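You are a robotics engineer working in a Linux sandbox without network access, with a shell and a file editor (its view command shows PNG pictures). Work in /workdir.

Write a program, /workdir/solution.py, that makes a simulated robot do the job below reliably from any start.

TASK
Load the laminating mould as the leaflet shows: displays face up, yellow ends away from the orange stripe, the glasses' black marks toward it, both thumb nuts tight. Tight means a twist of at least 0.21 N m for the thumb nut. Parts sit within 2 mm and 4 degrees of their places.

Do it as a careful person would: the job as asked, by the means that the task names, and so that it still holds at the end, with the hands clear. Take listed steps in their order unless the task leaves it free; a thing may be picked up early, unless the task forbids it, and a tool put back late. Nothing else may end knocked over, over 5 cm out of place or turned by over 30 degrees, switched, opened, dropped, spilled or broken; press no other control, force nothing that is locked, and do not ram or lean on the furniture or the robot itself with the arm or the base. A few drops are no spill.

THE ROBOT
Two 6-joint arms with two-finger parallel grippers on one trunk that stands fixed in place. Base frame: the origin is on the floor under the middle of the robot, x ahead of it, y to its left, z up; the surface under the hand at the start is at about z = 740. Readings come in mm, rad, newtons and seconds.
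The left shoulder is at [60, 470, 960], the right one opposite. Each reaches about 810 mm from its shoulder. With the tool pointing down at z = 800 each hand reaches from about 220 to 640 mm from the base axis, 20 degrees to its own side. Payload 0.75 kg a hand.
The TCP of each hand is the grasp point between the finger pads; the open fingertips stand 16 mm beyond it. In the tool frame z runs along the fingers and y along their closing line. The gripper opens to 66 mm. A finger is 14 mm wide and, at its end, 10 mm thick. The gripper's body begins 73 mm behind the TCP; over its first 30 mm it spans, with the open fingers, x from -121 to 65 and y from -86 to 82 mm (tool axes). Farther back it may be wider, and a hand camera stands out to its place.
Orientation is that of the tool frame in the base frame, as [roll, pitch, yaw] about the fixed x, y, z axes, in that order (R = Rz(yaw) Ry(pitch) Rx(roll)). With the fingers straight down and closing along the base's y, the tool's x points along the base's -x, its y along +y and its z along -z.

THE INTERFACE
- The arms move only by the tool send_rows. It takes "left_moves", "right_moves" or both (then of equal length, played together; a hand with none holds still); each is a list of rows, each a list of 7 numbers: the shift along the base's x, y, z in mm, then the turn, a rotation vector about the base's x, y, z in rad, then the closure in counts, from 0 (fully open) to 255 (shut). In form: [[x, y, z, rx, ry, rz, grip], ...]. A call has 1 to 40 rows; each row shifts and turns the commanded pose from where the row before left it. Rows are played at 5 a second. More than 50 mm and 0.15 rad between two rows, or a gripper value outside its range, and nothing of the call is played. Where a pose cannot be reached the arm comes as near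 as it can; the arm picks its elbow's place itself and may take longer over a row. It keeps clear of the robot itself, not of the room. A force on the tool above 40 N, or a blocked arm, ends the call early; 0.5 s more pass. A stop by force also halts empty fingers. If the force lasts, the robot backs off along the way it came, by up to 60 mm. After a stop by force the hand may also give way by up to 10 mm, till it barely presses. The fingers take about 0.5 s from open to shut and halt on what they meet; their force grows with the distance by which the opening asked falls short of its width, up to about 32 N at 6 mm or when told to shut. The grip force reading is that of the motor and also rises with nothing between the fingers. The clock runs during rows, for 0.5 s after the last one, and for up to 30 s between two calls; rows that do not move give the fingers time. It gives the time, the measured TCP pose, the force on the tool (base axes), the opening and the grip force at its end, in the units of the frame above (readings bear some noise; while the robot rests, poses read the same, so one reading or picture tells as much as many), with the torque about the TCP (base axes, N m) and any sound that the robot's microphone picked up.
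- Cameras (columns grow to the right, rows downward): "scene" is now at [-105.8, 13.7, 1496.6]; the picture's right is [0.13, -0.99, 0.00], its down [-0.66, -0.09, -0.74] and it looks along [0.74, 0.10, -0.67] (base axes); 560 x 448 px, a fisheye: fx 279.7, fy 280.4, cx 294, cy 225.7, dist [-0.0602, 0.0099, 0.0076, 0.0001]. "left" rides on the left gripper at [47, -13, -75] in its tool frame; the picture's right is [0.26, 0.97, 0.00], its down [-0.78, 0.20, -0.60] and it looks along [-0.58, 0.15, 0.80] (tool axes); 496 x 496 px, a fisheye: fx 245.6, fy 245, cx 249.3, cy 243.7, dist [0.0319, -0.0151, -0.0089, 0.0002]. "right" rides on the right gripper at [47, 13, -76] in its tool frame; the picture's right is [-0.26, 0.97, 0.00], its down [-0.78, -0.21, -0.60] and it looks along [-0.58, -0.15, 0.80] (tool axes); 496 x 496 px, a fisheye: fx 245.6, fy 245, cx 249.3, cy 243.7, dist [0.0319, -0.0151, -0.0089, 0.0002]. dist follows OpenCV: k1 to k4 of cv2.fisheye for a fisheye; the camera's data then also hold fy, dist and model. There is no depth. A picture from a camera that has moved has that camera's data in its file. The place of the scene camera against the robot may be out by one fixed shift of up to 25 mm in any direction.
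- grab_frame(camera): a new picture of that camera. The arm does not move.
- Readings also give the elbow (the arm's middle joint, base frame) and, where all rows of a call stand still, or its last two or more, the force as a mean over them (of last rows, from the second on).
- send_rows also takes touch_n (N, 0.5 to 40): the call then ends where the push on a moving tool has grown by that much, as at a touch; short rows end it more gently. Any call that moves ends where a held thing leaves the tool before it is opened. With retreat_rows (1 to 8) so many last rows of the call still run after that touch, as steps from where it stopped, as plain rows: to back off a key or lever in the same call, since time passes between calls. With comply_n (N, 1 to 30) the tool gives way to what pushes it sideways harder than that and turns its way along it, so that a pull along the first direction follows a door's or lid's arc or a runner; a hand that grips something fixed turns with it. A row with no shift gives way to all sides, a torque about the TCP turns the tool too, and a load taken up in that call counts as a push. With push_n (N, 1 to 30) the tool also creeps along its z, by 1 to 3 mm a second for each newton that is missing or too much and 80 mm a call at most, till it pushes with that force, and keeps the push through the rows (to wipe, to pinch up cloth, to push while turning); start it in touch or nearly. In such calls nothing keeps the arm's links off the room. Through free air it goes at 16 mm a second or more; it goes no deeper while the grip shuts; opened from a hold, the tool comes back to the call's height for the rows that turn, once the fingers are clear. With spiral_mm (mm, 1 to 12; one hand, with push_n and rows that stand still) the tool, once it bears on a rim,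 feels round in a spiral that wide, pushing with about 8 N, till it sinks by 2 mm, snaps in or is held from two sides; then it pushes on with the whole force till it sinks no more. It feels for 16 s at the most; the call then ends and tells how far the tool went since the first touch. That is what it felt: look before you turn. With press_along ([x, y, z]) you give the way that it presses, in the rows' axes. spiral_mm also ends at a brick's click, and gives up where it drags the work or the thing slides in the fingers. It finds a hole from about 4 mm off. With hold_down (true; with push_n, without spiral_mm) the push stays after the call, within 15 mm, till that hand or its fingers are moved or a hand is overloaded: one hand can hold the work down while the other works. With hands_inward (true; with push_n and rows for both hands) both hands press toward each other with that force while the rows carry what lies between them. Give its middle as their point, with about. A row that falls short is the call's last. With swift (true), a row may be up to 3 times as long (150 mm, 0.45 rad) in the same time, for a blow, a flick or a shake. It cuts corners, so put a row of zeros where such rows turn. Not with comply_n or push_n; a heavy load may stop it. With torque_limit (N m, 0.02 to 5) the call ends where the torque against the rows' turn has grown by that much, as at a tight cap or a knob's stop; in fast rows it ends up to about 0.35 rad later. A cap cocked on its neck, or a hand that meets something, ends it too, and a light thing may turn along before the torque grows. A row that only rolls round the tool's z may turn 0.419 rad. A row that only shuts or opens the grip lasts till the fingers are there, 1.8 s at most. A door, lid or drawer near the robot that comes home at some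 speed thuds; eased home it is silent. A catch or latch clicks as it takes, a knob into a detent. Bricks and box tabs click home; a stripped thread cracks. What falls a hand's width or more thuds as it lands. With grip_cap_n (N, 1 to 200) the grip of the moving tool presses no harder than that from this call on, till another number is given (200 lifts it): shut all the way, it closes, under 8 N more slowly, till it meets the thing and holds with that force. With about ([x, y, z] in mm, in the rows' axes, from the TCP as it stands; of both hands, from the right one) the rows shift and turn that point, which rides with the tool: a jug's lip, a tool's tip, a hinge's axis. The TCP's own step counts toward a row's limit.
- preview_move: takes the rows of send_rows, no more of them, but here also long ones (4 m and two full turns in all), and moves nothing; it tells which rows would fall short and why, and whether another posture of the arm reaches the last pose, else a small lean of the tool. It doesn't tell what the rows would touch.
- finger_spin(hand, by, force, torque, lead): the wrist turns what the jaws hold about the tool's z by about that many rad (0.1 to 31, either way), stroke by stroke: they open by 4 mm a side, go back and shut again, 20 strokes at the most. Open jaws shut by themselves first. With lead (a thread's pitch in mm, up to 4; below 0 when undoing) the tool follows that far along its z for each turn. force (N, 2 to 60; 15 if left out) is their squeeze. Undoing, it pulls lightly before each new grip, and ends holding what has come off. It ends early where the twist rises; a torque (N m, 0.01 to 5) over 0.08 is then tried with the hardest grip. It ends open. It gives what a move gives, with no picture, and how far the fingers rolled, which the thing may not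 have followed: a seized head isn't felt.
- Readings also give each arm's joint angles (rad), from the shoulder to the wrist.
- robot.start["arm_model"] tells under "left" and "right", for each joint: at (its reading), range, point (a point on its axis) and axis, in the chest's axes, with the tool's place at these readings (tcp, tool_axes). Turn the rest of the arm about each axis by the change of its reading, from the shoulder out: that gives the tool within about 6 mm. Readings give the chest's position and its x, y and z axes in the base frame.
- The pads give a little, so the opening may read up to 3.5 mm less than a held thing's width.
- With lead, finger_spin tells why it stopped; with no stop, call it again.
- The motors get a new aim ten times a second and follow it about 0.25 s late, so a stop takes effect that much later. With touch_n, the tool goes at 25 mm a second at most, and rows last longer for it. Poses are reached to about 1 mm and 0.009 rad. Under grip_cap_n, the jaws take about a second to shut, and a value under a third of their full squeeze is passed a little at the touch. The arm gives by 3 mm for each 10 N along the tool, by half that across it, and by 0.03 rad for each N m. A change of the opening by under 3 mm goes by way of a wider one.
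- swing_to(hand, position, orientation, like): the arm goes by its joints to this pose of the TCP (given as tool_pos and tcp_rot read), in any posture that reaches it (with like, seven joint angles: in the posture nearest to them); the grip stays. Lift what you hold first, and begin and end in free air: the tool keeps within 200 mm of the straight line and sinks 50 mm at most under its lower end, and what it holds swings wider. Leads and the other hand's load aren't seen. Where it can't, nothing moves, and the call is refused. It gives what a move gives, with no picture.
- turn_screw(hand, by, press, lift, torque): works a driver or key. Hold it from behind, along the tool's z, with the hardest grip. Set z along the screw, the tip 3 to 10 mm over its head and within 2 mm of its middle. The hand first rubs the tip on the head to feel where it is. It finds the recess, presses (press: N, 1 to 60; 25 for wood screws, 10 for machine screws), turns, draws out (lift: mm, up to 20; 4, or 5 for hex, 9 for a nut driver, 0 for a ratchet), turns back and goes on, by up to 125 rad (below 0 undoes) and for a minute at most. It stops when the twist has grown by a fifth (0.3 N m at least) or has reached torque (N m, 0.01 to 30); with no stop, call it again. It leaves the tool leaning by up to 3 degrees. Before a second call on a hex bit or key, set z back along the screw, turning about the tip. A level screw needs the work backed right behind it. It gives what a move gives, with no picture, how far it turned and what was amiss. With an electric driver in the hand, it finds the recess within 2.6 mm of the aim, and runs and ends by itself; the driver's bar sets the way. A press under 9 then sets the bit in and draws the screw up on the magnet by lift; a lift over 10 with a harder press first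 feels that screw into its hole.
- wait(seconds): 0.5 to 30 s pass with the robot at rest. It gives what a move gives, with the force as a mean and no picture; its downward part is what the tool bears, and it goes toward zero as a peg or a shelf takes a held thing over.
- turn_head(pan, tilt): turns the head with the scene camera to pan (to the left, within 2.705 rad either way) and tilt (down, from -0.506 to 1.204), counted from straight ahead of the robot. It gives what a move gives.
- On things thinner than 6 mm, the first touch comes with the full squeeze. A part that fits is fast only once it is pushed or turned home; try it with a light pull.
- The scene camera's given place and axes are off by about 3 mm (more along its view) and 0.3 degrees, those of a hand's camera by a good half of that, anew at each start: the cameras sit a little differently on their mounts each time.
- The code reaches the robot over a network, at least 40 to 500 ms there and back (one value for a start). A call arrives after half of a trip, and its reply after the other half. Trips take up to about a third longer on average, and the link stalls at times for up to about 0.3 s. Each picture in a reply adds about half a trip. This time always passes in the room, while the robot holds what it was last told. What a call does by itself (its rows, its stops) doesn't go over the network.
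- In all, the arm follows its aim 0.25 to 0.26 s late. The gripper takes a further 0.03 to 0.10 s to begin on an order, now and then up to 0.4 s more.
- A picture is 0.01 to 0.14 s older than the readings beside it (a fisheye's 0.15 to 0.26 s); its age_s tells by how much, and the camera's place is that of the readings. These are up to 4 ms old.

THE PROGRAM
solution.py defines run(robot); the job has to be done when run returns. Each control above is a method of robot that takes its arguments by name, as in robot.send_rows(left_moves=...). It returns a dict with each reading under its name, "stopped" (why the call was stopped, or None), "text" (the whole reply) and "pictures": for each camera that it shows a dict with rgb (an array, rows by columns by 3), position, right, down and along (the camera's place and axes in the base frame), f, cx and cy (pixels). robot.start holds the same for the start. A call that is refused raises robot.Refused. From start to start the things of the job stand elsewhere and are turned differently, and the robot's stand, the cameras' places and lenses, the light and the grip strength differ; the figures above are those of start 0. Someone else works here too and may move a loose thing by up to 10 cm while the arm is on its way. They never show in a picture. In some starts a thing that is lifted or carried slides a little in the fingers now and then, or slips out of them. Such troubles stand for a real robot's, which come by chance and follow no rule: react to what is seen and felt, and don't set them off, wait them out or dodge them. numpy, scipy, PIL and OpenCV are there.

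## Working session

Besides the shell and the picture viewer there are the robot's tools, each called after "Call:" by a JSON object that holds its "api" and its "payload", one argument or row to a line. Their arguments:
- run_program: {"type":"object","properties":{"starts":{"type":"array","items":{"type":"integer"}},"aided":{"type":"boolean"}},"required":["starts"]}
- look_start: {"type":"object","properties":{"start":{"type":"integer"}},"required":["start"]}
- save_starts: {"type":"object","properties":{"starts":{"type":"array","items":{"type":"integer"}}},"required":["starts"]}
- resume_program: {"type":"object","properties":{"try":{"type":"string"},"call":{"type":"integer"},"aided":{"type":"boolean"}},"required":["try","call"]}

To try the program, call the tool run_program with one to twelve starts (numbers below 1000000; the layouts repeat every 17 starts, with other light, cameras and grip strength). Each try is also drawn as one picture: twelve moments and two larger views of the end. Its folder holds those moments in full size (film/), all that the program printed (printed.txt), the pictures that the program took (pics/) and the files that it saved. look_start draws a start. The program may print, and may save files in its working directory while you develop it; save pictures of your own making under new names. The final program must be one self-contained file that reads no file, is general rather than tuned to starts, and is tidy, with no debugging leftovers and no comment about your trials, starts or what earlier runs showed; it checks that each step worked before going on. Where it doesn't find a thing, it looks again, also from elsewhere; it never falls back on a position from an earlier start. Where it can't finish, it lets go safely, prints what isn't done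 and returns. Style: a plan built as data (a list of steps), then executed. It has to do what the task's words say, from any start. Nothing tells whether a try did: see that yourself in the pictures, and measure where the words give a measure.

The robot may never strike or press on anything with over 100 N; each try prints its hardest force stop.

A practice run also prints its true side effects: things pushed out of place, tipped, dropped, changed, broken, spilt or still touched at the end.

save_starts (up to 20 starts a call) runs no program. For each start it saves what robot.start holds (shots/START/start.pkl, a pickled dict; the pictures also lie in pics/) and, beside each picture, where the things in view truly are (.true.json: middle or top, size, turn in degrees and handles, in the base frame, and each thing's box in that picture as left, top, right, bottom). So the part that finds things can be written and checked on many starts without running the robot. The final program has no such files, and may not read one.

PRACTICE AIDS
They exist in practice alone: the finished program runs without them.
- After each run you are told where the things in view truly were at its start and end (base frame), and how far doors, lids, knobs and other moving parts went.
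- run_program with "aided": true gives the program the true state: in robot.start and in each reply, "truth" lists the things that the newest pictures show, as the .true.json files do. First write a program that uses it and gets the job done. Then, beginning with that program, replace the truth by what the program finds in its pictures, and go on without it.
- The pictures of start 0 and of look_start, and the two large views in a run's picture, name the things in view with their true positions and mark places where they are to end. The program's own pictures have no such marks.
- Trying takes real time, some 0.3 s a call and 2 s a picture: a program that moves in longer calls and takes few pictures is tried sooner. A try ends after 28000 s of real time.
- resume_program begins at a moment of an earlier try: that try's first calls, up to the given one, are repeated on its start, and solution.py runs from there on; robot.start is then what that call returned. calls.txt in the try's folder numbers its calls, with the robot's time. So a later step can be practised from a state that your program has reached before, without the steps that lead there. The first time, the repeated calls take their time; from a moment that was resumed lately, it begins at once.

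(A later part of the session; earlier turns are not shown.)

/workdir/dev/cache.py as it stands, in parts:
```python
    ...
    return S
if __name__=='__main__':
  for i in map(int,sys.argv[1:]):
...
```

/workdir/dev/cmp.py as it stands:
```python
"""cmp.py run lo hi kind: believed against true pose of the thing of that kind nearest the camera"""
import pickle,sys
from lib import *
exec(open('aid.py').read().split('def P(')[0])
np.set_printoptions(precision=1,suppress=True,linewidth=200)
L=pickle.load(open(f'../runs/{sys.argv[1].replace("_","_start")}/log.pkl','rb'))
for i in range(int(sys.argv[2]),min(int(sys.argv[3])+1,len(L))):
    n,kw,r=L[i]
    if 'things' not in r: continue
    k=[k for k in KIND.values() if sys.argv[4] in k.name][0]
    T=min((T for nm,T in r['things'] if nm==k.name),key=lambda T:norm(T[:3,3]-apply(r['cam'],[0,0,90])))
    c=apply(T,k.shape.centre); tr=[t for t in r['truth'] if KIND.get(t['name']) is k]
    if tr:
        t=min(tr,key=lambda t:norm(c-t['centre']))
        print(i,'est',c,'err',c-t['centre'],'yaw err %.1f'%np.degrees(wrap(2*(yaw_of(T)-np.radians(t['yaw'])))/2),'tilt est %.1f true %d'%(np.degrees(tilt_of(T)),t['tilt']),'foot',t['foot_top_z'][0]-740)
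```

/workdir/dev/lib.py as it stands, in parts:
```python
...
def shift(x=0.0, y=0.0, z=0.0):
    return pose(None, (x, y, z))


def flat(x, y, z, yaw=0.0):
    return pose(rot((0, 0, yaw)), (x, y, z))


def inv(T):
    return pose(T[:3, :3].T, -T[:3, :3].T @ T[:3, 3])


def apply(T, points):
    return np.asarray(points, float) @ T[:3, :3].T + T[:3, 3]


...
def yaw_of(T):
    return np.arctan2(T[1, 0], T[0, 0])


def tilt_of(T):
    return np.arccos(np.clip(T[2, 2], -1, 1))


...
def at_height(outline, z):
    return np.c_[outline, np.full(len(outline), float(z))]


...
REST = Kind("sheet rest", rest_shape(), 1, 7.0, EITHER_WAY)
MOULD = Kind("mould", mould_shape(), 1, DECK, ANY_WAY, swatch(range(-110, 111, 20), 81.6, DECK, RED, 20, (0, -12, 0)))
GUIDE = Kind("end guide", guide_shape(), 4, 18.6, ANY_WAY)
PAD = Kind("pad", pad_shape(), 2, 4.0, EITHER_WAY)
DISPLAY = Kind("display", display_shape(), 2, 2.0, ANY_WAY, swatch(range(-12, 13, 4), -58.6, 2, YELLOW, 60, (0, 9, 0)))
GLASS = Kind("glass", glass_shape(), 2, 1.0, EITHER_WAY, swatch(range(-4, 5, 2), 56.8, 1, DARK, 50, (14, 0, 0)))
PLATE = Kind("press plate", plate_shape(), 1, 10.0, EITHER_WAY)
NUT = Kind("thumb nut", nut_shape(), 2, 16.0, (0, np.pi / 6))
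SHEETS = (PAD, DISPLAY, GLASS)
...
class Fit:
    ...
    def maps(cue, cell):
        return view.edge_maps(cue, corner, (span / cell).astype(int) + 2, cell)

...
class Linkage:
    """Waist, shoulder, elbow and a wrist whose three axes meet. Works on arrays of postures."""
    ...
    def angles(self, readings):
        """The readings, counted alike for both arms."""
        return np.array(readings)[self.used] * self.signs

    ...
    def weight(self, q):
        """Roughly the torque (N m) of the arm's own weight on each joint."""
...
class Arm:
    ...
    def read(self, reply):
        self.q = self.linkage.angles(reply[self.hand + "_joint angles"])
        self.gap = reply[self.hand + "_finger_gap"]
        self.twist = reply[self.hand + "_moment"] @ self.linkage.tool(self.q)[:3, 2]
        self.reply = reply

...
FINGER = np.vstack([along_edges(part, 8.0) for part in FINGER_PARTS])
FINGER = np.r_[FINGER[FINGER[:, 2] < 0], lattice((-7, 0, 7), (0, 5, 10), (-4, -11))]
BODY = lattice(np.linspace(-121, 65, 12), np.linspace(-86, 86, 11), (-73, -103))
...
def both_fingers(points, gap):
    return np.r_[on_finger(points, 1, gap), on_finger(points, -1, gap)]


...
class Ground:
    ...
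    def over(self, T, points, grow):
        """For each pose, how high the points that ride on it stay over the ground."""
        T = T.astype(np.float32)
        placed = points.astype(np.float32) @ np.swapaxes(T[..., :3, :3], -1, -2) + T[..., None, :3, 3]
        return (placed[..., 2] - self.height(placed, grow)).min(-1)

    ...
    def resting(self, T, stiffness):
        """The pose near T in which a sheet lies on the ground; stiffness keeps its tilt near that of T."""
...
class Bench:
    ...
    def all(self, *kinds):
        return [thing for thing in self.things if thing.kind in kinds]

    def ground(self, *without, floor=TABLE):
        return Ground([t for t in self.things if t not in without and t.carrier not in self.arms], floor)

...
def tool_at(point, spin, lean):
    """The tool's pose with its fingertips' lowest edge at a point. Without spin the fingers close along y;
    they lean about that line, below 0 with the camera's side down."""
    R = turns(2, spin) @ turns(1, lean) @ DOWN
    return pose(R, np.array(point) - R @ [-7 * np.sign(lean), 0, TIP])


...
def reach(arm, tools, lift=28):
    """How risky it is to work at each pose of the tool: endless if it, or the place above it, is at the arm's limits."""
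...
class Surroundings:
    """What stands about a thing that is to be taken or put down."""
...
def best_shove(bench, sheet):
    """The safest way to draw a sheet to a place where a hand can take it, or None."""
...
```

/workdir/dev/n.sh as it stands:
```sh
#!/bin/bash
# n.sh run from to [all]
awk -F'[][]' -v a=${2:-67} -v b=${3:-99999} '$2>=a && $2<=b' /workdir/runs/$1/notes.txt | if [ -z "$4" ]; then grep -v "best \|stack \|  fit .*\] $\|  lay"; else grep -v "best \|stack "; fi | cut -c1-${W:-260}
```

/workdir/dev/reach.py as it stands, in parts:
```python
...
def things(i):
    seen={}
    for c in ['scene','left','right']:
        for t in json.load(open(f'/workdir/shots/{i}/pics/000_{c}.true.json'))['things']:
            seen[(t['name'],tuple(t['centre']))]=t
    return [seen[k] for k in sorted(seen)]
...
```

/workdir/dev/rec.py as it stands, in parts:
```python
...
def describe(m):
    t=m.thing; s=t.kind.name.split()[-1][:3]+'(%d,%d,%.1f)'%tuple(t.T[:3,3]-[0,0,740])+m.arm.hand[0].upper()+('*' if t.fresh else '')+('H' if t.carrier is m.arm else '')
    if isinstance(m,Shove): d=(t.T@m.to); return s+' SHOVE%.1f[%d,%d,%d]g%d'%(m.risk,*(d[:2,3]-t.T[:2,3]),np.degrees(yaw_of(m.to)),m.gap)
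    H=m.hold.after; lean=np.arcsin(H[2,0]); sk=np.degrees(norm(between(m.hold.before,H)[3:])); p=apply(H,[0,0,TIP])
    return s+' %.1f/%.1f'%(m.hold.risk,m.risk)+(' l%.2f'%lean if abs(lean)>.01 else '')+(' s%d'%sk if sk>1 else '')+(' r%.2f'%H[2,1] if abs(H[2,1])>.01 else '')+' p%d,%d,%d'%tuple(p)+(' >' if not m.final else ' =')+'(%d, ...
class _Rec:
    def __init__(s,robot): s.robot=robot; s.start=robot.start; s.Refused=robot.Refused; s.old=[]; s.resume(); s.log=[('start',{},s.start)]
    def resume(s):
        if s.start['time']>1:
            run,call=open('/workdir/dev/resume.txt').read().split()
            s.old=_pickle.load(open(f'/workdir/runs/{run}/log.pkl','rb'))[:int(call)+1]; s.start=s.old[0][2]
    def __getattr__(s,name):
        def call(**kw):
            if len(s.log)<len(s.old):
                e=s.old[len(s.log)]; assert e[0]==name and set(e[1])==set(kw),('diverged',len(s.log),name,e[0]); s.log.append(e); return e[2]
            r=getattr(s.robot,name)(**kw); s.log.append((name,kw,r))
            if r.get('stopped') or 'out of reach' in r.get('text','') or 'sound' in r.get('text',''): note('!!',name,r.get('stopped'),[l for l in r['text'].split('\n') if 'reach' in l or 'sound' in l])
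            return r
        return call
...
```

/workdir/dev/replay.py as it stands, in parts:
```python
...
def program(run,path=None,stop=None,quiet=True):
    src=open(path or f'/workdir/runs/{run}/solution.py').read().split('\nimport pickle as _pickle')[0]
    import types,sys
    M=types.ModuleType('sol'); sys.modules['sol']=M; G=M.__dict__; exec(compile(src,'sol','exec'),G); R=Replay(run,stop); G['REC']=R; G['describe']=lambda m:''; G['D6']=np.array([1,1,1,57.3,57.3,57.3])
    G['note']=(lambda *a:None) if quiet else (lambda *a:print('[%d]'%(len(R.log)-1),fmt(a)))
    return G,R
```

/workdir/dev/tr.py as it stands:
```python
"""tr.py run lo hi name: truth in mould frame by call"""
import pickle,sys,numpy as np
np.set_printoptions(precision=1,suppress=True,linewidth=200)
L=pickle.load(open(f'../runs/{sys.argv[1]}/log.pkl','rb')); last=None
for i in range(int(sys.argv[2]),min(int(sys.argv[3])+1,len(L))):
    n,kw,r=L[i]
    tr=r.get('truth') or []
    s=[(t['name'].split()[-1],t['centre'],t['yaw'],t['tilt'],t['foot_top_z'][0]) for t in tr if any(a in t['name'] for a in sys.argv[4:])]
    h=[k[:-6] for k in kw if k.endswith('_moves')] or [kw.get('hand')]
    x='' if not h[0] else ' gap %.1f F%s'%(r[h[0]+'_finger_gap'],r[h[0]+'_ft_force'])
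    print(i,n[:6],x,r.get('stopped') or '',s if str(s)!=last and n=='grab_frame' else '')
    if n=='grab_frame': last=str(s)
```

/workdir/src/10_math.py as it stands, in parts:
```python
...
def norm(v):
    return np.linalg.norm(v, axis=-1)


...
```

```bash
cd /workdir/dev && cat > snap.py <<'E'
"""snap.py RUN call[,call]: replays and stores the Bench as it is when that call is about to be made; load(run,call) gives it under lib."""
import pickle,sys,numpy as np,functools
from replay import *
NAMES='BOARD REST MOULD GUIDE PAD DISPLAY GLASS PLATE NUT'.split()
def full(run): return run if 'start' in run else run.replace('_','_start')
def load(run,call):
    import lib
    class U(pickle.Unpickler):
        def find_class(s,m,n): return super().find_class('lib' if m=='sol' else m,n)
        def persistent_load(s,p):
            if p[0]=='robot': return None
            k=getattr(lib,p[1]); return k if p[0]=='kind' else k.shape if p[0]=='shape' else k.tracked
    if not hasattr(lib,'note'): lib.note=lambda *a:None
    lib.D6=np.array([1,1,1,57.3,57.3,57.3])
    exec(open('rec.py').read().split('class _Rec')[0],lib.__dict__)
    return U(open(f'/workdir/cache/s_{full(run)}_{call}.pkl','rb')).load()
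if __name__=='__main__':
    run=full(sys.argv[1]); calls=sorted(map(int,sys.argv[2].split(',')))
    G,R=program(run,stop=calls[-1]+1); box=[]
    init=G['Bench'].__init__
    def i2(s,r): box.append(s); init(s,r)
    G['Bench'].__init__=i2
    class P(pickle.Pickler):
        def persistent_id(s,o):
            if isinstance(o,(Replay,Tap)): return ('robot',)
            for n in NAMES:
                k=G[n]
                if o is k: return ('kind',n)
                if o is k.shape: return ('shape',n)
                if o is k.tracked: return ('tracked',n)
    class Tap:
        start=R.start; Refused=R.Refused
        def __getattr__(s,name):
            def call(**kw):
                if len(R.log) in calls:
                    P(open(f'/workdir/cache/s_{run}_{len(R.log)}.pkl','wb')).dump(box[0]); print('saved',len(R.log))
                return getattr(R,name)(**kw)
            return call
    try: G['run'](Tap())
    except End: pass
E
export OMP_NUM_THREADS=1 OPENBLAS_NUM_THREADS=1
(python snap.py 020_22 196 & python snap.py 020_20 165; wait; python snap.py 020_25 335,352,425 & python snap.py 020_23 389; wait) 2>&1 | tail; W=150 ./n.sh 020_start22 184 199; W=150 ./n.sh 020_start25 325 362
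```

```text
saved 165
saved 196
saved 389
saved 335
saved 352
saved 425
[184] !! send_rows stopped in row 17 (left hand): the held thing left the tool; the commanded pose is now the measured one []
[184] TROUBLE the pad is not where it should be
[194] MOVE None
[197] TROUBLE no hand gets at the pad
[197] MOVE None
[325] down [ 1.43 -0.61  1.96  0.06 -0.19  0.36] [0.6, 1.2, 0.6]
[326] closed 57.30 9.70 [ 2.2  -0.37  3.18  0.01  0.    0.41]
[328] in hand 57.30 [-0.31  1.61  3.18  0.42 -0.21  0.36] 6.27
[328] MOVE gla(363,-90,51.1)RH 0.0/0.0 p0,-1,0 =(365,-137,30)
[331] settled 0.46
[333] off [ 0.36  1.42 -0.01  0.65  0.18  0.2 ] 1.63 -0.80 0.77
[333] lowered 3.78 [0.1, 1.1, 3.2]
[336] off [0.15 0.43 1.2  0.01 0.15 0.32] 0.75 1.12 1.29
[336] MOVE pla(353,222,0.0)L 2.1/2.7 l0.30 p6,0,21 =(362,-89,31)
[339] MOVE pla(353,222,0.0)L* 2.1/2.7 l0.30 p6,0,21 =(362,-89,31)
[343] settled 1.75
[344] down [  6.08   1.93 -17.58  -0.49   0.3    0.55] [-7.7, 7.7, 32.0]
[345] !! send_rows stopped in row 1 (left hand): the force on the tool passed its limit at 40 N (the readings are from after the stop); the commanded 
[345] closed 45.10 0.10 [  3.59   1.24 -19.52  -0.78   0.15   0.48]
[347] TROUBLE the fingers missed the press plate
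[347] MOVE pla(353,222,0.0)L 2.8/3.3 l0.30 p-6,0,21 =(362,-89,31)
[349] MOVE pla(356,221,-0.2)L* 1.5/3.5 l-0.74 p0,-5,21 =(362,-89,31)
[353] settled 1.08
[354] down [ 0.32  0.31  1.56 -0.3   0.12  0.22] [0.0, 0.9, -1.9]
[355] closed 19.90 25.10 [ 0.63 -0.18  1.37 -0.38  0.23  0.04]
[357] in hand 19.90 [-0.18  0.48  1.44 -0.39  0.16 -0.03] 0.00
[357] MOVE pla(354,222,33.0)LH 0.0/2.1 l-0.73 p0,-5,20 =(362,-89,31)
[361]   fit mould share 0.74 sup 56 cost 0.16 [ 0.96 -0.9   0.29 -0.   -0.03  0.03] BAD
[361]   fit mould share 0.73 sup 56 cost 0.13 [ 0.93 -0.95  0.28 -0.01 -0.03  0.01] BAD
[361] TROUBLE the mould is not where it should be
[362] !! send_rows stopped in row 6 (left hand): the force on the tool passed its limit at 40 N (the readings are from after the stop); the commanded 
```

```bash
cd /workdir/dev && cat > top.py <<'E'
"""plan view of a Bench -> pics/a.png"""
import cv2,numpy as np,lib
def top(B,extra=(),name='/workdir/pics/a.png',k=1.0):
    g=B.ground().maps[0]-740
    im=cv2.applyColorMap(np.uint8(np.clip(g*5,0,255)),cv2.COLORMAP_VIRIDIS)
    X,Y=np.meshgrid(np.arange(900)+50,np.arange(1700)-850,indexing='ij')
    if B.top is not None:
        bare=B.top.bare(np.dstack([X,Y])); im[~bare]=im[~bare]//2+[0,0,50]
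    P=lambda p:(int(p[1]+850),int(p[0]-50))
    for a in B.arms:
        for r in (590,740): cv2.circle(im,P(a.linkage.shoulder),r,(160,160,160),1)
    for t in B.things:
        if t.kind in lib.SHEETS: cv2.polylines(im,[np.array([P(p) for p in lib.apply(t.T,lib.at_height(lib.SHEET,0))])],True,{lib.PAD:(0,0,255),lib.DISPLAY:(0,255,255),lib.GLASS:(255,255,255)}[t.kind],1)
    for T,c in extra: cv2.polylines(im,[np.array([P(p) for p in lib.apply(T,lib.at_height(lib.SHEET,0))])],True,c,1)
    cv2.imwrite(name,cv2.resize(im[150:760,280:1450][::-1,::-1],None,fx=k,fy=k,interpolation=cv2.INTER_AREA))
E
cat > t40.py <<'E'
from snap import load
from lib import *
from top import top
B=load('020_22',196); top(B,k=0.8)
for t in B.things: print(t.kind.name,t.T[:3,3].round(),round(np.degrees(yaw_of(t.T))),round(np.degrees(tilt_of(t.T)),1),len(t.under))
E
python t40.py
```

```text
Traceback (most recent call last):
  File "/workdir/dev/t40.py", line 4, in <module>
    B=load('020_22',196); top(B,k=0.8)
  File "/workdir/dev/lib.py", line 2264, in load
    if not open_places(bench, step):
           ~~~~~~~~~~~^^^^^^^^^^^^^
  File "/workdir/dev/lib.py", line 2216, in open_places
    done = [thing.local[:2, 3] for thing in bench.all(step.kind) if thing.carrier is bench.mould]
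                                            ^^^^^^^^^
AttributeError: 'str' object has no attribute 'all'
```

View /workdir/pics/a.png

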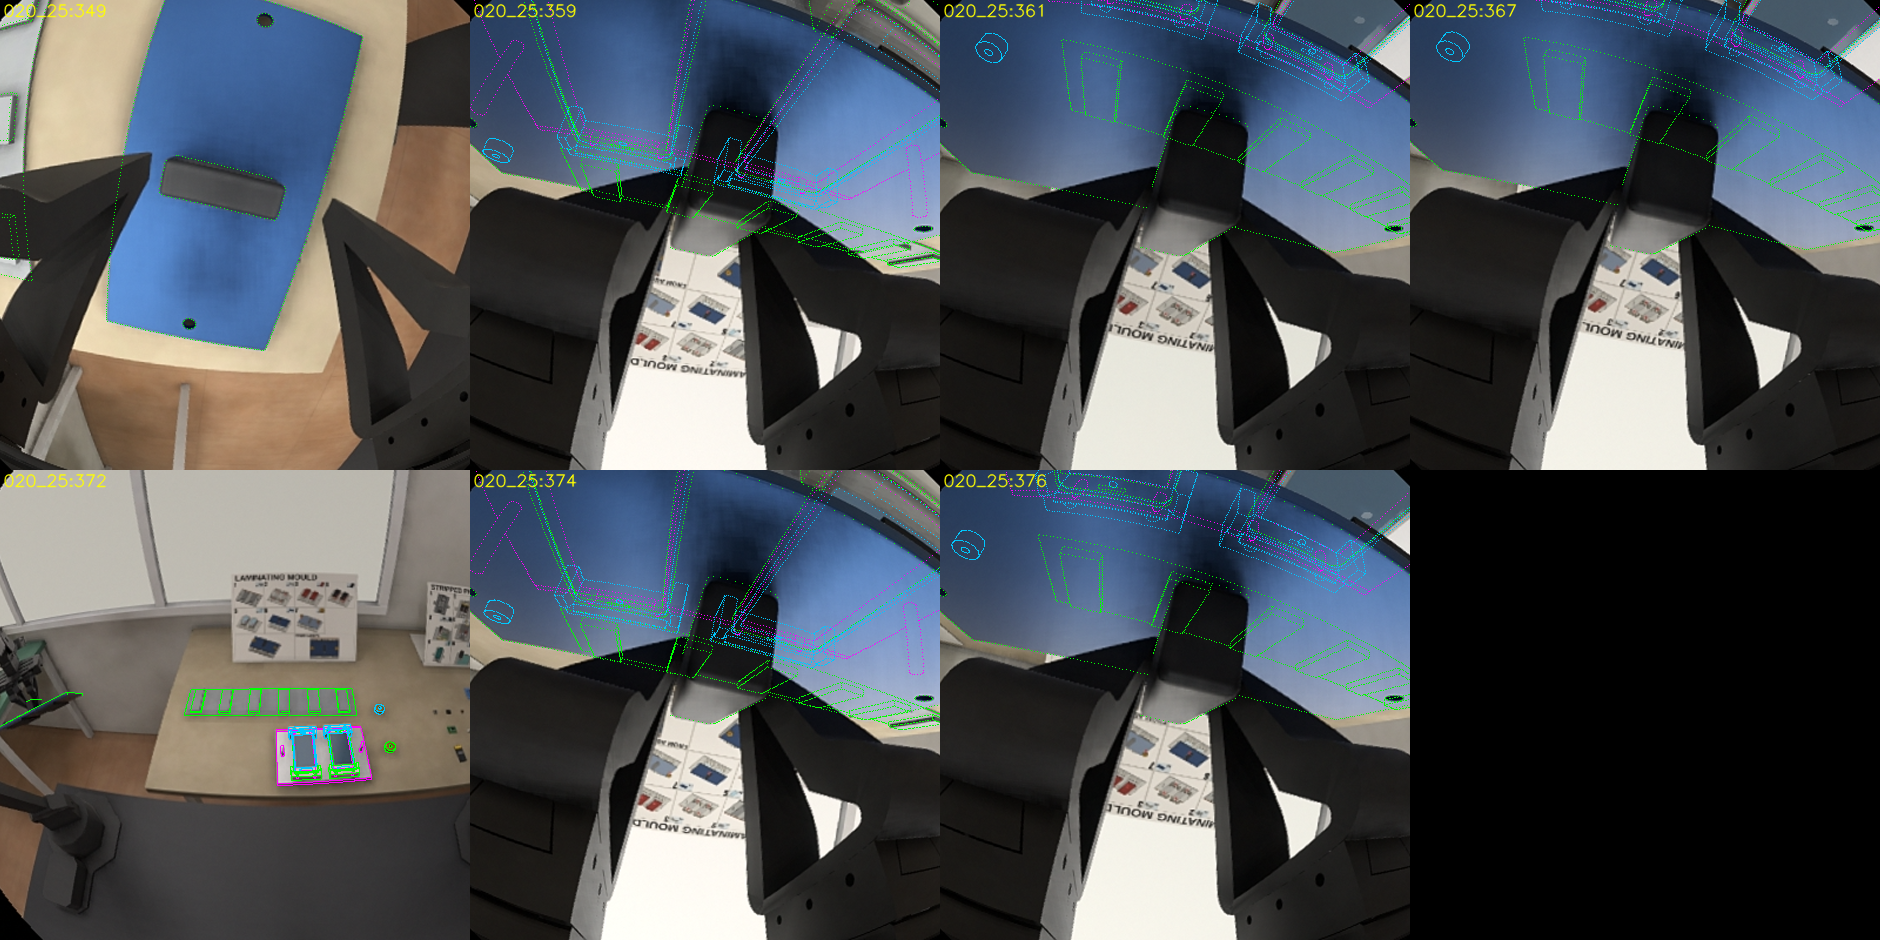

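```bash
cd /workdir/dev && sed -i 's/^def load(run,call)/def snapshot(run,call)/' snap.py && sed -i 's/from snap import load/from snap import snapshot/; s/B=load(/B=snapshot(/' t40.py && python t40.py
```

```text
mould [ 370. -107.  740.] -100 0.0 0
leaflet [721. -22. 740.] -91 0.0 0
leaflet [ 714. -708.  740.] -91 0.0 0
press plate [424. 164. 740.] 86 0.0 0
pad [379. -60. 764.] 80 0.2 0
display [ 601. -220.  751.] 79 0.6 0
glass [ 622. -160.  754.] 35 8.4 1
display [ 559. -100.  752.] -179 0.9 1
glass [ 623. -119.  751.] 54 0.2 2
end guide [447. -72. 754.] 81 0.9 0
sheet rest [570.  -0. 740.] 89 0.0 0
end guide [ 293. -143.  754.] -100 0.4 0
end guide [ 431. -167.  754.] 80 0.6 0
thumb nut [ 614. -325.  740.] 26 0.0 0
thumb nut [ 311. -286.  740.] 14 0.0 0
end guide [309. -48. 754.] -100 0.3 0
pad [589.  99. 749.] 156 0.3 0
```

View /workdir/pics/a.png

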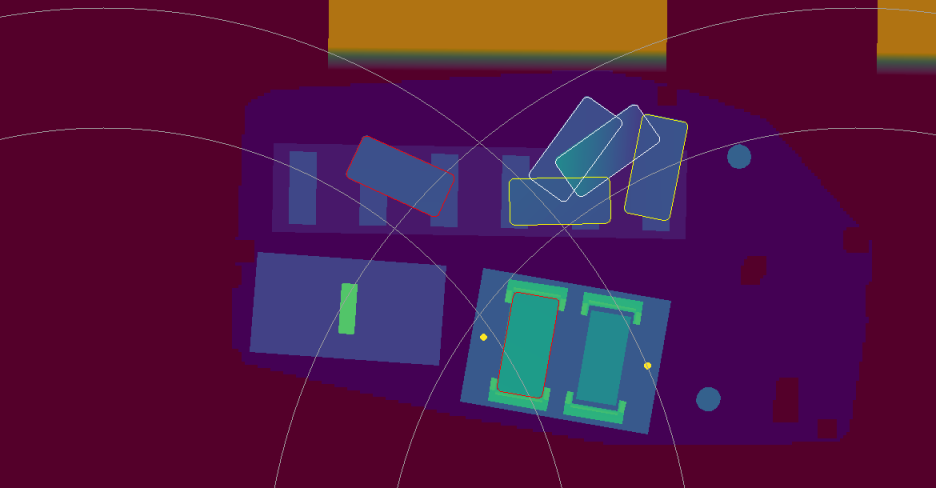

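```bash
cd /workdir/dev && cat > t40.py <<'E'
from snap import snapshot
import lib,time
from lib import *
B=snapshot('020_22',196)
pad=B.things[-1]
print(best_shove(B,pad))
pad.local=B.ground(pad).resting(pad.T,25)
for k in range(3):
    t=time.time(); m=best_shove(B,pad); print(m and lib.describe(m),time.time()-t)
B=snapshot('020_20',165)
for t in B.all(GUIDE): print(t.T[:3,3].round(),round(np.degrees(yaw_of(t.T))))
from top import top
top(B,k=0.8)
E
python t40.py
```

```text
None
pad(589,99,10.8)L SHOVE3.1[-23,19,22]g66 1.7781999111175537
pad(589,99,10.8)L SHOVE3.2[-25,13,22]g66 1.8796820640563965
pad(589,99,10.8)L SHOVE3.1[-31,17,18]g66 1.8757104873657227
[424. 211. 754.] 95
[284. 200. 754.] -85
[290. 104. 754.] -86
[659.  -0. 740.] 56
```

View /workdir/pics/a.png

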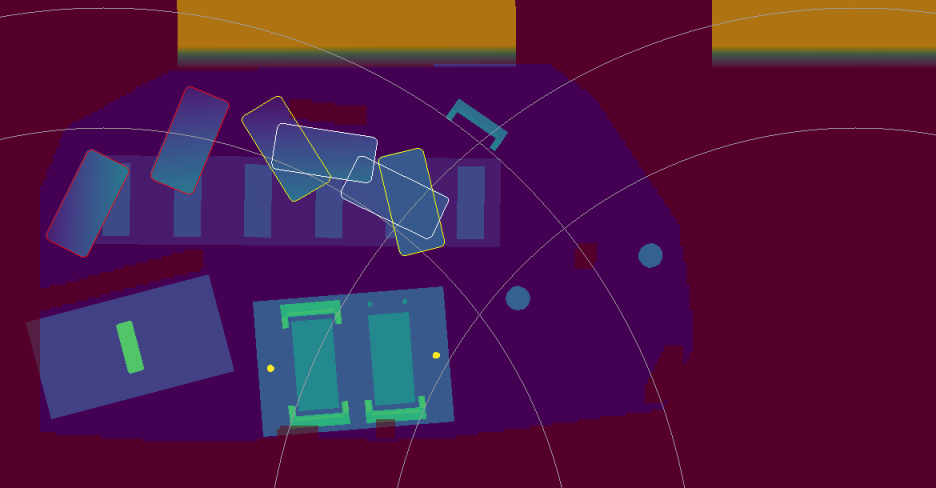

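```bash
cd /workdir/dev && cat > t41.py <<'E'
from snap import snapshot
import lib,time
from lib import *
B=snapshot('020_20',165)
g=B.all(GUIDE)[-1]; arm=B.arms[1]
S=Surroundings(B,g)
for lean in (-0.87,-0.95,-1.02,-1.1):
  for x in (0,-9,-16):
    for skew in (0,-0.3):
      for spin in (0,np.pi):
        point=(x,0,12)
        after=tool_at(point,spin,lean); before=shift(*point)@flat(0,0,0,skew)@inv(shift(*point))@after
        T=(g.T@before)[None]
        r=reach(arm,T)[0]
        if r<np.inf: print(lean,x,skew,spin,r.round(2),S.ground.over(T,both_fingers(FINGER,40),3).round(1),S.ground.over(T,BODY,12).round(1),S.ground.over(T,BODY,0).round(1))
print(arm.linkage.upper,arm.linkage.fore,arm.linkage.hand,arm.linkage.low,arm.linkage.high)
E
python t41.py; grep -n "moved\|truly" ../runs/020_start20/*.txt | head -5; python tr.py 020_start20 60 166 guide | tail -12
```

```text
305.8250970734743 300.0571278940062 199.75132039613655 [-3.05433 -1.81514  0.03491 -3.05433 -1.8326  -3.05433] [3.05433 1.22173 3.10669 3.05433 2.19911 3.05433]
155 send_r  gap 65.4 F[-0.4, -1.5, 0.6]  
156 send_r  gap 65.4 F[-0.8, 0.1, -0.4]  
157 grab_f   
158 send_r  gap 65.4 F[-6.9, -2.9, -1.9]  
159 grab_f   
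160 send_r  gap 65.4 F[-7.4, -4.6, -2.2]  
161 grab_f   
162 send_r  gap 65.4 F[1.8, 1.5, 0.2]  
163 grab_f   
164 send_r  gap 65.4 F[4.0, 3.1, -0.3]  
165 grab_f   
166 grab_f   
```

```bash
cd /workdir/dev && for s in 19 21 24; do echo == $s; grep "TROUBLE" ../runs/020_start$s/notes.txt | cut -c1-70 | uniq -f1 -c | head -8; done; grep -h "not where" ../runs/01[3-9]*/notes.txt | cut -c1-70 | head -30; cat > t42.py <<'E'
from cache import *
for i in range(17):
    if i==14: continue
    B,v,cv,V,tr=U(open(f'/workdir/cache/f{i}.pkl','rb')).load()
    d=lambda t:int(min(norm(a.linkage.shoulder[:2]-t.T[:2,3]) for a in B.arms))
    print(i,[sorted(d(t) for t in B.all(*k))[-2:] for k in ((GUIDE,),(NUT,),SHEETS,(PLATE,))],B.mould.T[:2,3].round(),[ (t.T[:2,3].round().tolist(),round(np.degrees(yaw_of(t.T))%180)) for t in B.all(PLATE)])
E
python t42.py
```

```text
== 19
      2 [256] TROUBLE the fingers missed the glass
== 21
      1 [110] TROUBLE the end guide is not where it should be
      1 [191] TROUBLE the fingers missed the glass
      1 [390] TROUBLE the press plate is not seated
      1 [488] TROUBLE the thumb nut did not go in
      2 [519] TROUBLE the thumb nut is not seated
== 24
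      1 [125] TROUBLE the end guide is not seated
      1 [252] TROUBLE the display is not seated
      1 [343] TROUBLE the press plate is not where it should be
      1 [407] TROUBLE the fingers missed the thumb nut
      1 [446] TROUBLE the thumb nut is not seated
[80] TROUBLE the press plate is not where it should be
[71] TROUBLE the press plate is not where it should be
[159] TROUBLE the thumb nut is not where it should be
[106] TROUBLE the press plate is not where it should be
[146] TROUBLE the thumb nut is not where it should be
[207] TROUBLE the mould is not where it should be
[247] TROUBLE the display is not where it should be
[277] TROUBLE the display is not where it should be
[412] TROUBLE the mould is not where it should be
[445] TROUBLE the thumb nut is not where it should be
[96] TROUBLE the mould is not where it should be
[98] TROUBLE the mould is not where it should be
[100] TROUBLE the mould is not where it should be
[102] TROUBLE the mould is not where it should be
[104] TROUBLE the mould is not where it should be
[106] TROUBLE the mould is not where it should be
[108] TROUBLE the mould is not where it should be
[110] TROUBLE the mould is not where it should be
[112] TROUBLE the mould is not where it should be
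[326] TROUBLE the thumb nut is not where it should be
[115] TROUBLE the thumb nut is not where it should be
0 [[463, 523], [369, 526], [681, 683], [414]] [373. -49.] [([398.0, 229.0], 79)]
1 [[584, 674], [545, 644], [610, 653], [331]] [378. 135.] [([385.0, 404.0], 97)]
2 [[449, 527], [523, 641], [652, 717], [296]] [357.  23.] [([321.0, 330.0], 88)]
3 [[559, 713], [500, 566], [622, 628], [317]] [357. 158.] [([376.0, 437.0], 105)]
4 [[488, 538], [612, 641], [674, 698], [312]] [369.  39.] [([344.0, 339.0], 87)]
5 [[395, 445], [312, 574], [642, 664], [472]] [ 371. -105.] [([422.0, 167.0], 86)]
6 [[396, 435], [491, 519], [691, 712], [398]] [361.  -7.] [([411.0, 282.0], 91)]
7 [[459, 706], [527, 578], [682, 706], [346]] [389.   6.] [([342.0, 270.0], 96)]
8 [[603, 692], [371, 498], [649, 696], [382]] [362. -89.] [([352.0, 223.0], 85)]
9 [[519, 595], [371, 666], [628, 687], [304]] [323.  28.] [([324.0, 319.0], 99)]
10 [[484, 566], [447, 616], [630, 705], [338]] [359.  37.] [([358.0, 309.0], 90)]
11 [[519, 588], [407, 687], [670, 701], [376]] [366.  37.] [([395.0, 297.0], 92)]
12 [[446, 508], [506, 647], [695, 706], [311]] [365.  29.] [([336.0, 324.0], 76)]
13 [[523, 611], [539, 638], [634, 676], [256]] [326.  69.] [([297.0, 370.0], 97)]
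15 [[506, 558], [479, 679], [699, 705], [350]] [373.  39.] [([384.0, 337.0], 86)]
16 [[509, 590], [468, 648], [674, 725], [354]] [383.  29.] [([385.0, 329.0], 108)]
```

```bash
cd /workdir/dev && cat > t43.py <<'E'
import pickle,numpy as np
from lib import *
L=pickle.load(open('../runs/020_start25/log.pkl','rb'))
st=L[0][2]; lk=Linkage(st['arm_model']['left'],np.round(np.array(st['chest position']),-1))
for n in list(range(354,400))+list(range(420,432)):
    name,kw,r=L[n]
    if name!='send_rows' or 'left_moves' not in kw: continue
    q=lk.angles(r['left_joint angles']); p=np.array(r['left_tool_pos']); m=np.array(kw['left_moves'])
    print(n,len(m),m[:,:3].sum(0).round(),'p',p.round(),'r%d'%norm(p[:2]-lk.shoulder[:2]),'q',q[[1,2,4]].round(2),'F',r['left_ft_force'],'w',lk.weight(q)[1].round(1),(r['stopped'] or '')[11:19])
print([ (t['name'],t.get('size'),t.get('mass')) for t in st['truth'] if 'plate' in t['name']])
E
python t43.py
```

```text
354 8 [ -0.   1. -29.] p [343. 220. 768.] r377 q [0.45 2.36 0.55] F [0.0, 0.9, -1.9] w 4.8 
355 6 [0. 0. 0.] p [343. 220. 768.] r377 q [0.45 2.36 0.55] F [-0.9, 0.7, 0.1] w 4.8 
356 9 [ 1. -1. 35.] p [342. 220. 802.] r377 q [0.32 2.37 0.52] F [0.9, -2.0, -6.0] w 4.6 
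358 18 [  10. -318.   40.] p [352. -98. 822.] r639 q [1.15 0.61 1.26] F [0.3, 0.7, -4.8] w 9.0 
360 8 [53.  2. 65.] p [409. -99. 889.] r667 q [1.22 0.26 1.36] F [-0.1, 3.8, -3.9] w 9.2 
362 37 [-139.  702.  118.] p [470. -20. 825.] r638 q [1.21 0.46 1.36] F [-1.9, 4.6, -5.3] w 9.1 row 6 (l
363 34 [-198.  621.  200.] p [509.  42. 844.] r620 q [1.18 0.42 1.49] F [2.3, -3.7, -4.6] w 9.0 row 7 (l
364 13 [-154. -145.    5.] p [ 350. -100.  833.] r639 q [1.12 0.64 1.25] F [1.0, -6.0, -7.6] w 9.0 
366 7 [54.  5. 22.] p [410. -98. 884.] r667 q [1.24 0.25 1.37] F [-1.4, 4.6, -1.9] w 9.2 
368 37 [-141.  700.  126.] p [490.  -6. 838.] r641 q [1.19 0.44 1.37] F [-0.6, -2.0, -3.6] w 9.1 row 7 (l
369 34 [-219.  605.  188.] p [ 274.  600. 1041.] r250 q [-0.37  2.02  1.48] F [-1.0, -0.7, -5.0] w 2.4 
373 37 [  82. -703. -193.] p [352. -95. 826.] r636 q [1.1  0.7  1.23] F [-1.8, 8.7, -3.4] w 8.9 
375 8 [52.  1. 27.] p [407. -97. 865.] r664 q [1.23 0.34 1.33] F [-3.1, 9.5, -1.7] w 9.2 
377 10 [-55.  -6. -39.] p [359. -96. 820.] r640 q [1.14 0.65 1.22] F [1.5, 2.1, -1.4] w 9.0 
378 4 [-6. -2.  4.] p [354. -96. 818.] r637 q [1.14 0.66 1.23] F [6.2, -9.8, -6.2] w 9.0 
379 4 [-3. -3.  5.] p [ 339. -106.  826.] r639 q [1.14 0.63 1.25] F [0.1, -0.1, -3.9] w 9.0 
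380 5 [11.  4. -1.] p [ 348. -100.  822.] r638 q [1.14 0.65 1.24] F [0.7, -2.0, -3.8] w 9.0 
381 6 [  4.   1. -26.] p [ 354. -104.  820.] r644 q [1.16 0.63 1.22] F [-3.6, 4.0, 7.5] w 9.0 
383 7 [-1. -1. 28.] p [354. -98. 820.] r639 q [1.14 0.69 1.22] F [-2.5, 7.2, -4.8] w 8.9 
384 13 [175.  78. -24.] p [528. -19. 796.] r677 q [1.06 0.93 0.71] F [-0.7, 1.3, -3.7] w 8.9 
386 4 [ -3.  -3. -18.] p [528. -22. 784.] r678 q [1.09 0.92 0.71] F [-5.3, 7.5, -0.6] w 8.9 
388 4 [0. 0. 0.] p [530. -22. 788.] r680 q [1.09 0.91 0.71] F [-2.7, 3.5, 0.5] w 8.9 
389 9 [ 4.  1. 61.] p [531. -26. 846.] r684 q [0.99 0.92 0.75] F [1.0, -1.7, -0.6] w 8.9 
390 3 [0. 0. 0.] p [532. -25. 847.] r683 q [0.99 0.92 0.76] F [-2.0, 3.3, 0.1] w 8.9 
392 25 [-262.  627.  161.] p [ 273.  596. 1025.] r247 q [-0.37  2.06  1.43] F [1.1, -0.6, 1.7] w 2.4 
[('press plate', [236.0, 124.0, 38.0], None)]
```

```bash
cd /workdir/dev && python takes.py 020 pad,dis,gla 0.25 | cut -c1-190
```

```text
020_17 179 pad(607,208,8.8)L* 0.2/2.5 l-0.30 p0,-6,2> dz2 hand y2 z1.0 rx0 ry1 | H-0.31 3.3,0.8
020_17 214 dis(558,92,10.6)L* 0.3/0.7 l0.30 p0,6,2= dz6 hand y0 z5.9 rx0 ry-0 | H0.30 0.8,0.3 0.9,-0.0
020_17 235 dis(575,-28,11.1)R* 1.5/2.5 l-0.60 s6 p0,5,3= dz1 !fingers missed display
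020_17 246 gla(645,-121,7.5)R* 1.9/4.6 l-0.74 s6 p0,-5,4> dz2 hand y-4 z2.9 rx-1 ry-2 | H-0.72 0.6,-0.9
020_17 293 dis(567,-26,9.1)R* 3.6/4.3 l-0.45 s6 p0,6,3= dz-0 hand y2 z0.9 rx0 ry-1 | H-0.45 1.4,1.7 1.1,3.3 !display is not seated
020_17 372 gla(578,-145,11.3)R* 1.7/2.4 l-0.45 s6 p0,-6,3= dz-0 hand y-0 z0.7 rx0 ry0 | H-0.46 1.1,0.9 0.7,0.6
020_19 177 pad(628,326,5.9)L* 0.9/1.4 l-0.30 r-0.06 p0,-6,0= dz2 hand y1 z3.5 rx0 ry1 | H-0.30 0.6,-0.8 1.1,-0.2
020_19 196 dis(518,33,10.5)L* 1.3/1.9 l0.45 r-0.06 p0,6,1= dz-0 hand y-2 z0.0 rx-0 ry-0 | H0.45 1.1,1.4 1.3,1.8
020_19 216 dis(608,6,10.3)R* 3.2/5.2 l-0.87 s6 p0,-5,5= dz1 hand y2 z2.1 rx1 ry-0 | H-0.84 0.5,0.9 0.8,0.5
020_19 253 gla(582,-79,13.1)R* 0.7/1.5 l-0.45 p0,-6,3= dz0 !fingers missed glass
020_19 261 gla(583,-78,12.6)R* 1.4/2.2 l-0.45 p0,-6,3= dz-1 !fingers missed glass
020_19 269 gla(584,-77,12.5)R* 2.1/3.1 l-0.45 p0,3,3= dz2 hand y2 z1.1 rx0 ry0 | H-0.45 0.9,3.5 0.5,1.3
020_21 188 gla(619,272,14.9)L* 0.6/2.7 l0.30 s6 p0,-6,2> dz2 !fingers missed glass
020_21 198 gla(632,278,13.0)L* 2.9/5.1 l0.30 p0,-6,2> dz2 hand y-1 z2.8 rx0 ry4 | H0.31 0.8,-0.6
020_21 230 pad(641,292,5.7)L* 0.6/1.4 l0.45 p0,-6,3= dz1 hand y-0 z1.6 rx-0 ry-0 | H0.45 0.6,1.7 0.6,-1.5
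020_21 267 gla(589,-16,12.5)L* 4.8/7.1 l-0.87 s12 p0,-14,5> dz2 hand y-6 z1.0 rx-0 ry-1 | H-0.86 0.8,-0.8
020_21 303 dis(565,6,10.5)R* 1.4/3.6 l-0.60 p0,4,3> dz1 hand y2 z0.3 rx-0 ry-0 | H-0.60 0.9,0.2
020_22 161 pad(604,155,9.4)L* 0.2/0.8 l0.30 p0,-6,2= dz0 hand y0 z-0.7 rx1 ry0 | H0.31 0.8,0.6 0.6,-0.4
020_22 180 pad(596,241,9.9)L* 0.6/3.0 l0.45 p0,-6,3> dz-1 hand y1 z-1.1 rx0 ry-2 | H0.46 !not where it should be !no hand gets at pad !no hand gets at pad !no hand gets at pad !no hand gets 
020_23 222 pad(590,69,10.8)L* 2.8/3.5 l-0.45 p0,-6,3= dz-1 hand y3 z-2.5 rx0 ry0 | H-0.46 2.1,2.7 0.6,1.8 0.8,-0.5
020_23 243 dis(573,-8,11.1)L* 1.3/2.4 l-0.60 p0,5,3= dz0 hand y-2 z0.9 rx-0 ry0 | H-0.61 0.7,-0.6 1.2,3.4 !display is not seated
020_23 325 dis(670,162,-0.3)L* 4.0/5.2 l-0.60 s12 p0,-4,3= dz0 hand y3 z0.9 rx-7 ry-1 | H-0.72 H-0.84 !ay is not seen in hand H-0.84 H-0.74 H-0.93 H-1.07 !ay is not seen in hand H-1.07 !ay i
020_23 417 gla(660,-150,0.2)R* 3.8/5.4 l-0.74 s12 p0,5,4= dz0 hand y2 z0.4 rx-0 ry0 | H-0.74 H-0.96 !not where it should be !ass is not to be found !ass is not to be found !ass is not to be 
020_24 216 pad(594,293,10.2)L* 0.2/0.7 l-0.30 p0,-6,2= dz1 hand y1 z1.9 rx0 ry-0 | H-0.30 1.4,1.5 1.0,-0.7
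020_24 236 dis(564,9,12.3)R* 3.9/4.9 l-0.60 p0,-4,3= dz1 hand y-1 z3.7 rx3 ry1 | H-0.54 1.9,0.8 1.7,2.5 1.8,3.4 !display is not seated
020_24 289 dis(663,153,0.1)L* 5.2/6.8 l-0.74 s12 p0,-14,4= dz1 hand y6 z0.9 rx-0 ry-1 | H-0.75 0.7,0.5 1.4,-0.3
020_24 323 gla(543,-39,11.4)R* 1.1/1.7 l0.45 s6 p0,6,3= dz1 hand y-0 z1.6 rx-0 ry0 | H0.45 1.4,2.0 0.8,1.9
020_25 153 pad(588,221,10.2)L* 1.4/1.9 l0.30 s6 p0,3,2= dz3 hand y0 z2.7 rx-0 ry-0 | H0.30 0.7,1.1 1.1,-1.1
020_25 171 pad(615,315,7.0)L* 0.6/3.1 l-0.30 p0,-6,2> dz-4 hand y3 z-3.3 rx0 ry-1 | H-0.30 1.5,4.3
020_25 222 dis(608,-123,6.9)R* 3.0/3.4 l-0.30 p0,25,2= dz-2 hand y3 z0.2 rx1 ry-0 | H-0.31 0.8,1.4 0.6,0.5
020_25 253 dis(660,172,1.2)L* 1.5/3.8 l-0.60 s6 p0,-5,3> dz-0 hand y-2 z0.4 rx-6 ry0 | H-0.49 4.8,1.4
020_25 309 gla(540,58,11.7)L* 0.8/3.0 l-0.45 p0,-6,3> dz-0 hand y-0 z0.5 rx-0 ry-0 | H-0.45 1.2,-0.4
```

```bash
cd /workdir/dev && for a in "17 240 244" "19 256 259" "19 264 267" "19 272 275" "21 192 195" "21 201 204"; do set -- $a; W=120 ./n.sh 020_start$1 $(($2-4)) $3 | grep "down\|closed"; echo; done; python v2.py 020_19:253,259,261,267 020_17:235,241 020_21:188,194 >/dev/null 2>&1; cat v2.py | head -30
```

```text
[236] closed 0.00 23.30 [-2.76  9.   -0.16 -0.82 -0.79  0.16]

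[253] down [-1.46  2.36  0.19 -0.42 -0.59 -0.34] [-1.1, -0.8, 1.8]
[254] closed 0.00 25.70 [-2.24  0.96  0.91 -0.36 -0.59  0.01]

[261] down [-2.8   0.66 -1.3  -0.35 -0.62  0.03] [-3.4, -2.6, 1.7]
[262] closed 0.40 0.10 [-0.91  0.69 -0.56 -0.07 -0.27  0.28]

[269] down [-0.15 -1.58  1.83  0.17 -0.01 -0.11] [-6.1, -5.5, 2.0]
[270] closed 57.60 8.60 [-1.77 -0.12  1.77 -0.36 -0.32  0.14]

[188] down [-0.8  -0.79  2.18  0.17  0.03  0.12] [-4.8, 0.9, 0.5]
[189] closed 46.50 0.10 [-0.37 -0.42  1.57  0.02  0.04  0.07]

[198] down [-0.48 -0.64  1.89  0.04  0.16  0.04] [0.4, 0.3, 1.4]
[199] closed 57.30 8.50 [-0.91 -2.02  1.61 -0.02  0.22 -0.12]

"""v2.py run:call[,call..] ... [raw] [big] [z=x0,y0,size]: pictures with believed things"""
from ba import *
import sys
KN={k.name:k for k in (MOULD,REST,GUIDE,PLATE,NUT,PAD,DISPLAY,GLASS)}
a=sys.argv[1:]; ims=[]; lab=[]; z=[tuple(map(int,x[2:].split(','))) for x in a if x.startswith('z=')]
x0,y0,size=z[0] if z else (48,40,400); s=470/size*(2 if 'big' in a else 1)
for spec in [x for x in a if ':' in x]:
    run,calls=spec.split(':'); L=pickle.load(open(f'../runs/{run.replace("_","_start")}/log.pkl','rb')); cs=[]
    for x in calls.split(','):
        lo,hi=map(int,x.split('-')) if '-' in x else (int(x),int(x))
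        cs+=[i for i in range(lo,min(hi+1,len(L))) if L[i][0]=='grab_frame']
    for i in cs:
        n,kw,r=L[i]; v=View(r['pictures'][kw['camera']])
        im=cv2.resize(v.rgb,None,fx=s,fy=s,interpolation=cv2.INTER_CUBIC)
        for j,(k,T) in enumerate(r.get('things',[]) if 'raw' not in a else []):
            T=inv(r['cam'])@T; S=KN[k].shape; P=apply(T,S.points[S.visible(inv(T)[:3,3])])
            for u in (v.project(P[P[:,2]>5])+0.5)*s-0.5: cv2.circle(im,(int(round(u[0])),int(round(u[1]))),0,((255,0,255),(0,255,0),(0,200,255))[min(j,1+j%2)],-1)
        ims.append(im[int(y0*s):int((y0+size)*s),int(x0*s):int((x0+size)*s)]); lab.append(f'{run}:{i}')
sheet(ims,min(len(ims),2 if 'big' in a else 4),'a',labels=lab)
```

```bash
cd /workdir/dev && grep -h '!!' ../runs/020_start19/notes.txt ../runs/020_start21/notes.txt | grep -v "torque" | cut -c1-150 | head; grep -n "grab_frame" ../runs/020_start19/calls.txt | awk -F: '$1>246 && $1<272' | cut -c1-40 | tr '\n' ';'; python v2.py 020_19:249-252,256-260,264-268 020_21:184-187,192-194; python cmp.py 020_19 246 270 glass | head -20
```

```text
[189] !! send_rows stopped in row 1 (left hand): the held thing left the tool; the commanded pose is now the measured one []
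[452] !! send_rows stopped in row 3 (right hand): it sank and bears again, or is held from two sides; the commanded pose is now the measured one []
[459] !! send_rows stopped in row 3 (right hand): it sank and bears again, or is held from two sides; the commanded pose is now the measured one []
[473] !! send_rows stopped in row 3 (right hand): it sank and bears again, or is held from two sides; the commanded pose is now the measured one []
[479] !! send_rows stopped in row 3 (right hand): it sank and bears again, or is held from two sides; the commanded pose is now the measured one []
[485] !! send_rows stopped in row 3 (right hand): it sank and bears again, or is held from two sides; the commanded pose is now the measured one []
[501] !! send_rows stopped in row 3 (right hand): it sank and bears again, or is held from two sides; the commanded pose is now the measured one []
[514] !! send_rows stopped in row 3 (right hand): it sank and bears again, or is held from two sides; the commanded pose is now the measured one []
[535] !! send_rows stopped in row 3 (right hand): it sank and bears again, or is held from two sides; the commanded pose is now the measured one []
[570] !! send_rows stopped in row 3 (right hand): it sank and bears again, or is held from two sides; the commanded pose is now the measured one []
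248:248 646.2 s grab_frame;251:251 651.6 s grab_frame;258:258 668.8 s grab_frame;260:260 672.5 s grab_frame;266:266 687.8 s grab_frame;268:268 691.5 s grab_frame;248 est [582.5 -79.6 753.6] err [-7.5  3.4  1.6] yaw err 0.4 tilt est 0.3 true 0 foot 11.0
251 est [582.9 -79.9 753.1] err [-7.1  3.1  1.1] yaw err 0.4 tilt est 0.3 true 0 foot 11.0
258 est [583.2 -78.7 753.1] err [-6.8  3.3  1.1] yaw err 0.0 tilt est 0.4 true 0 foot 11.0
260 est [583.4 -78.8 752.8] err [-6.6  3.2  0.8] yaw err 0.0 tilt est 0.4 true 0 foot 11.0
266 est [584.4 -77.6 753. ] err [-6.6  2.4  1. ] yaw err 0.5 tilt est 0.3 true 0 foot 11.0
268 est [584.3 -77.5 752.9] err [-6.7  2.5  0.9] yaw err 0.5 tilt est 0.3 true 0 foot 11.0
```

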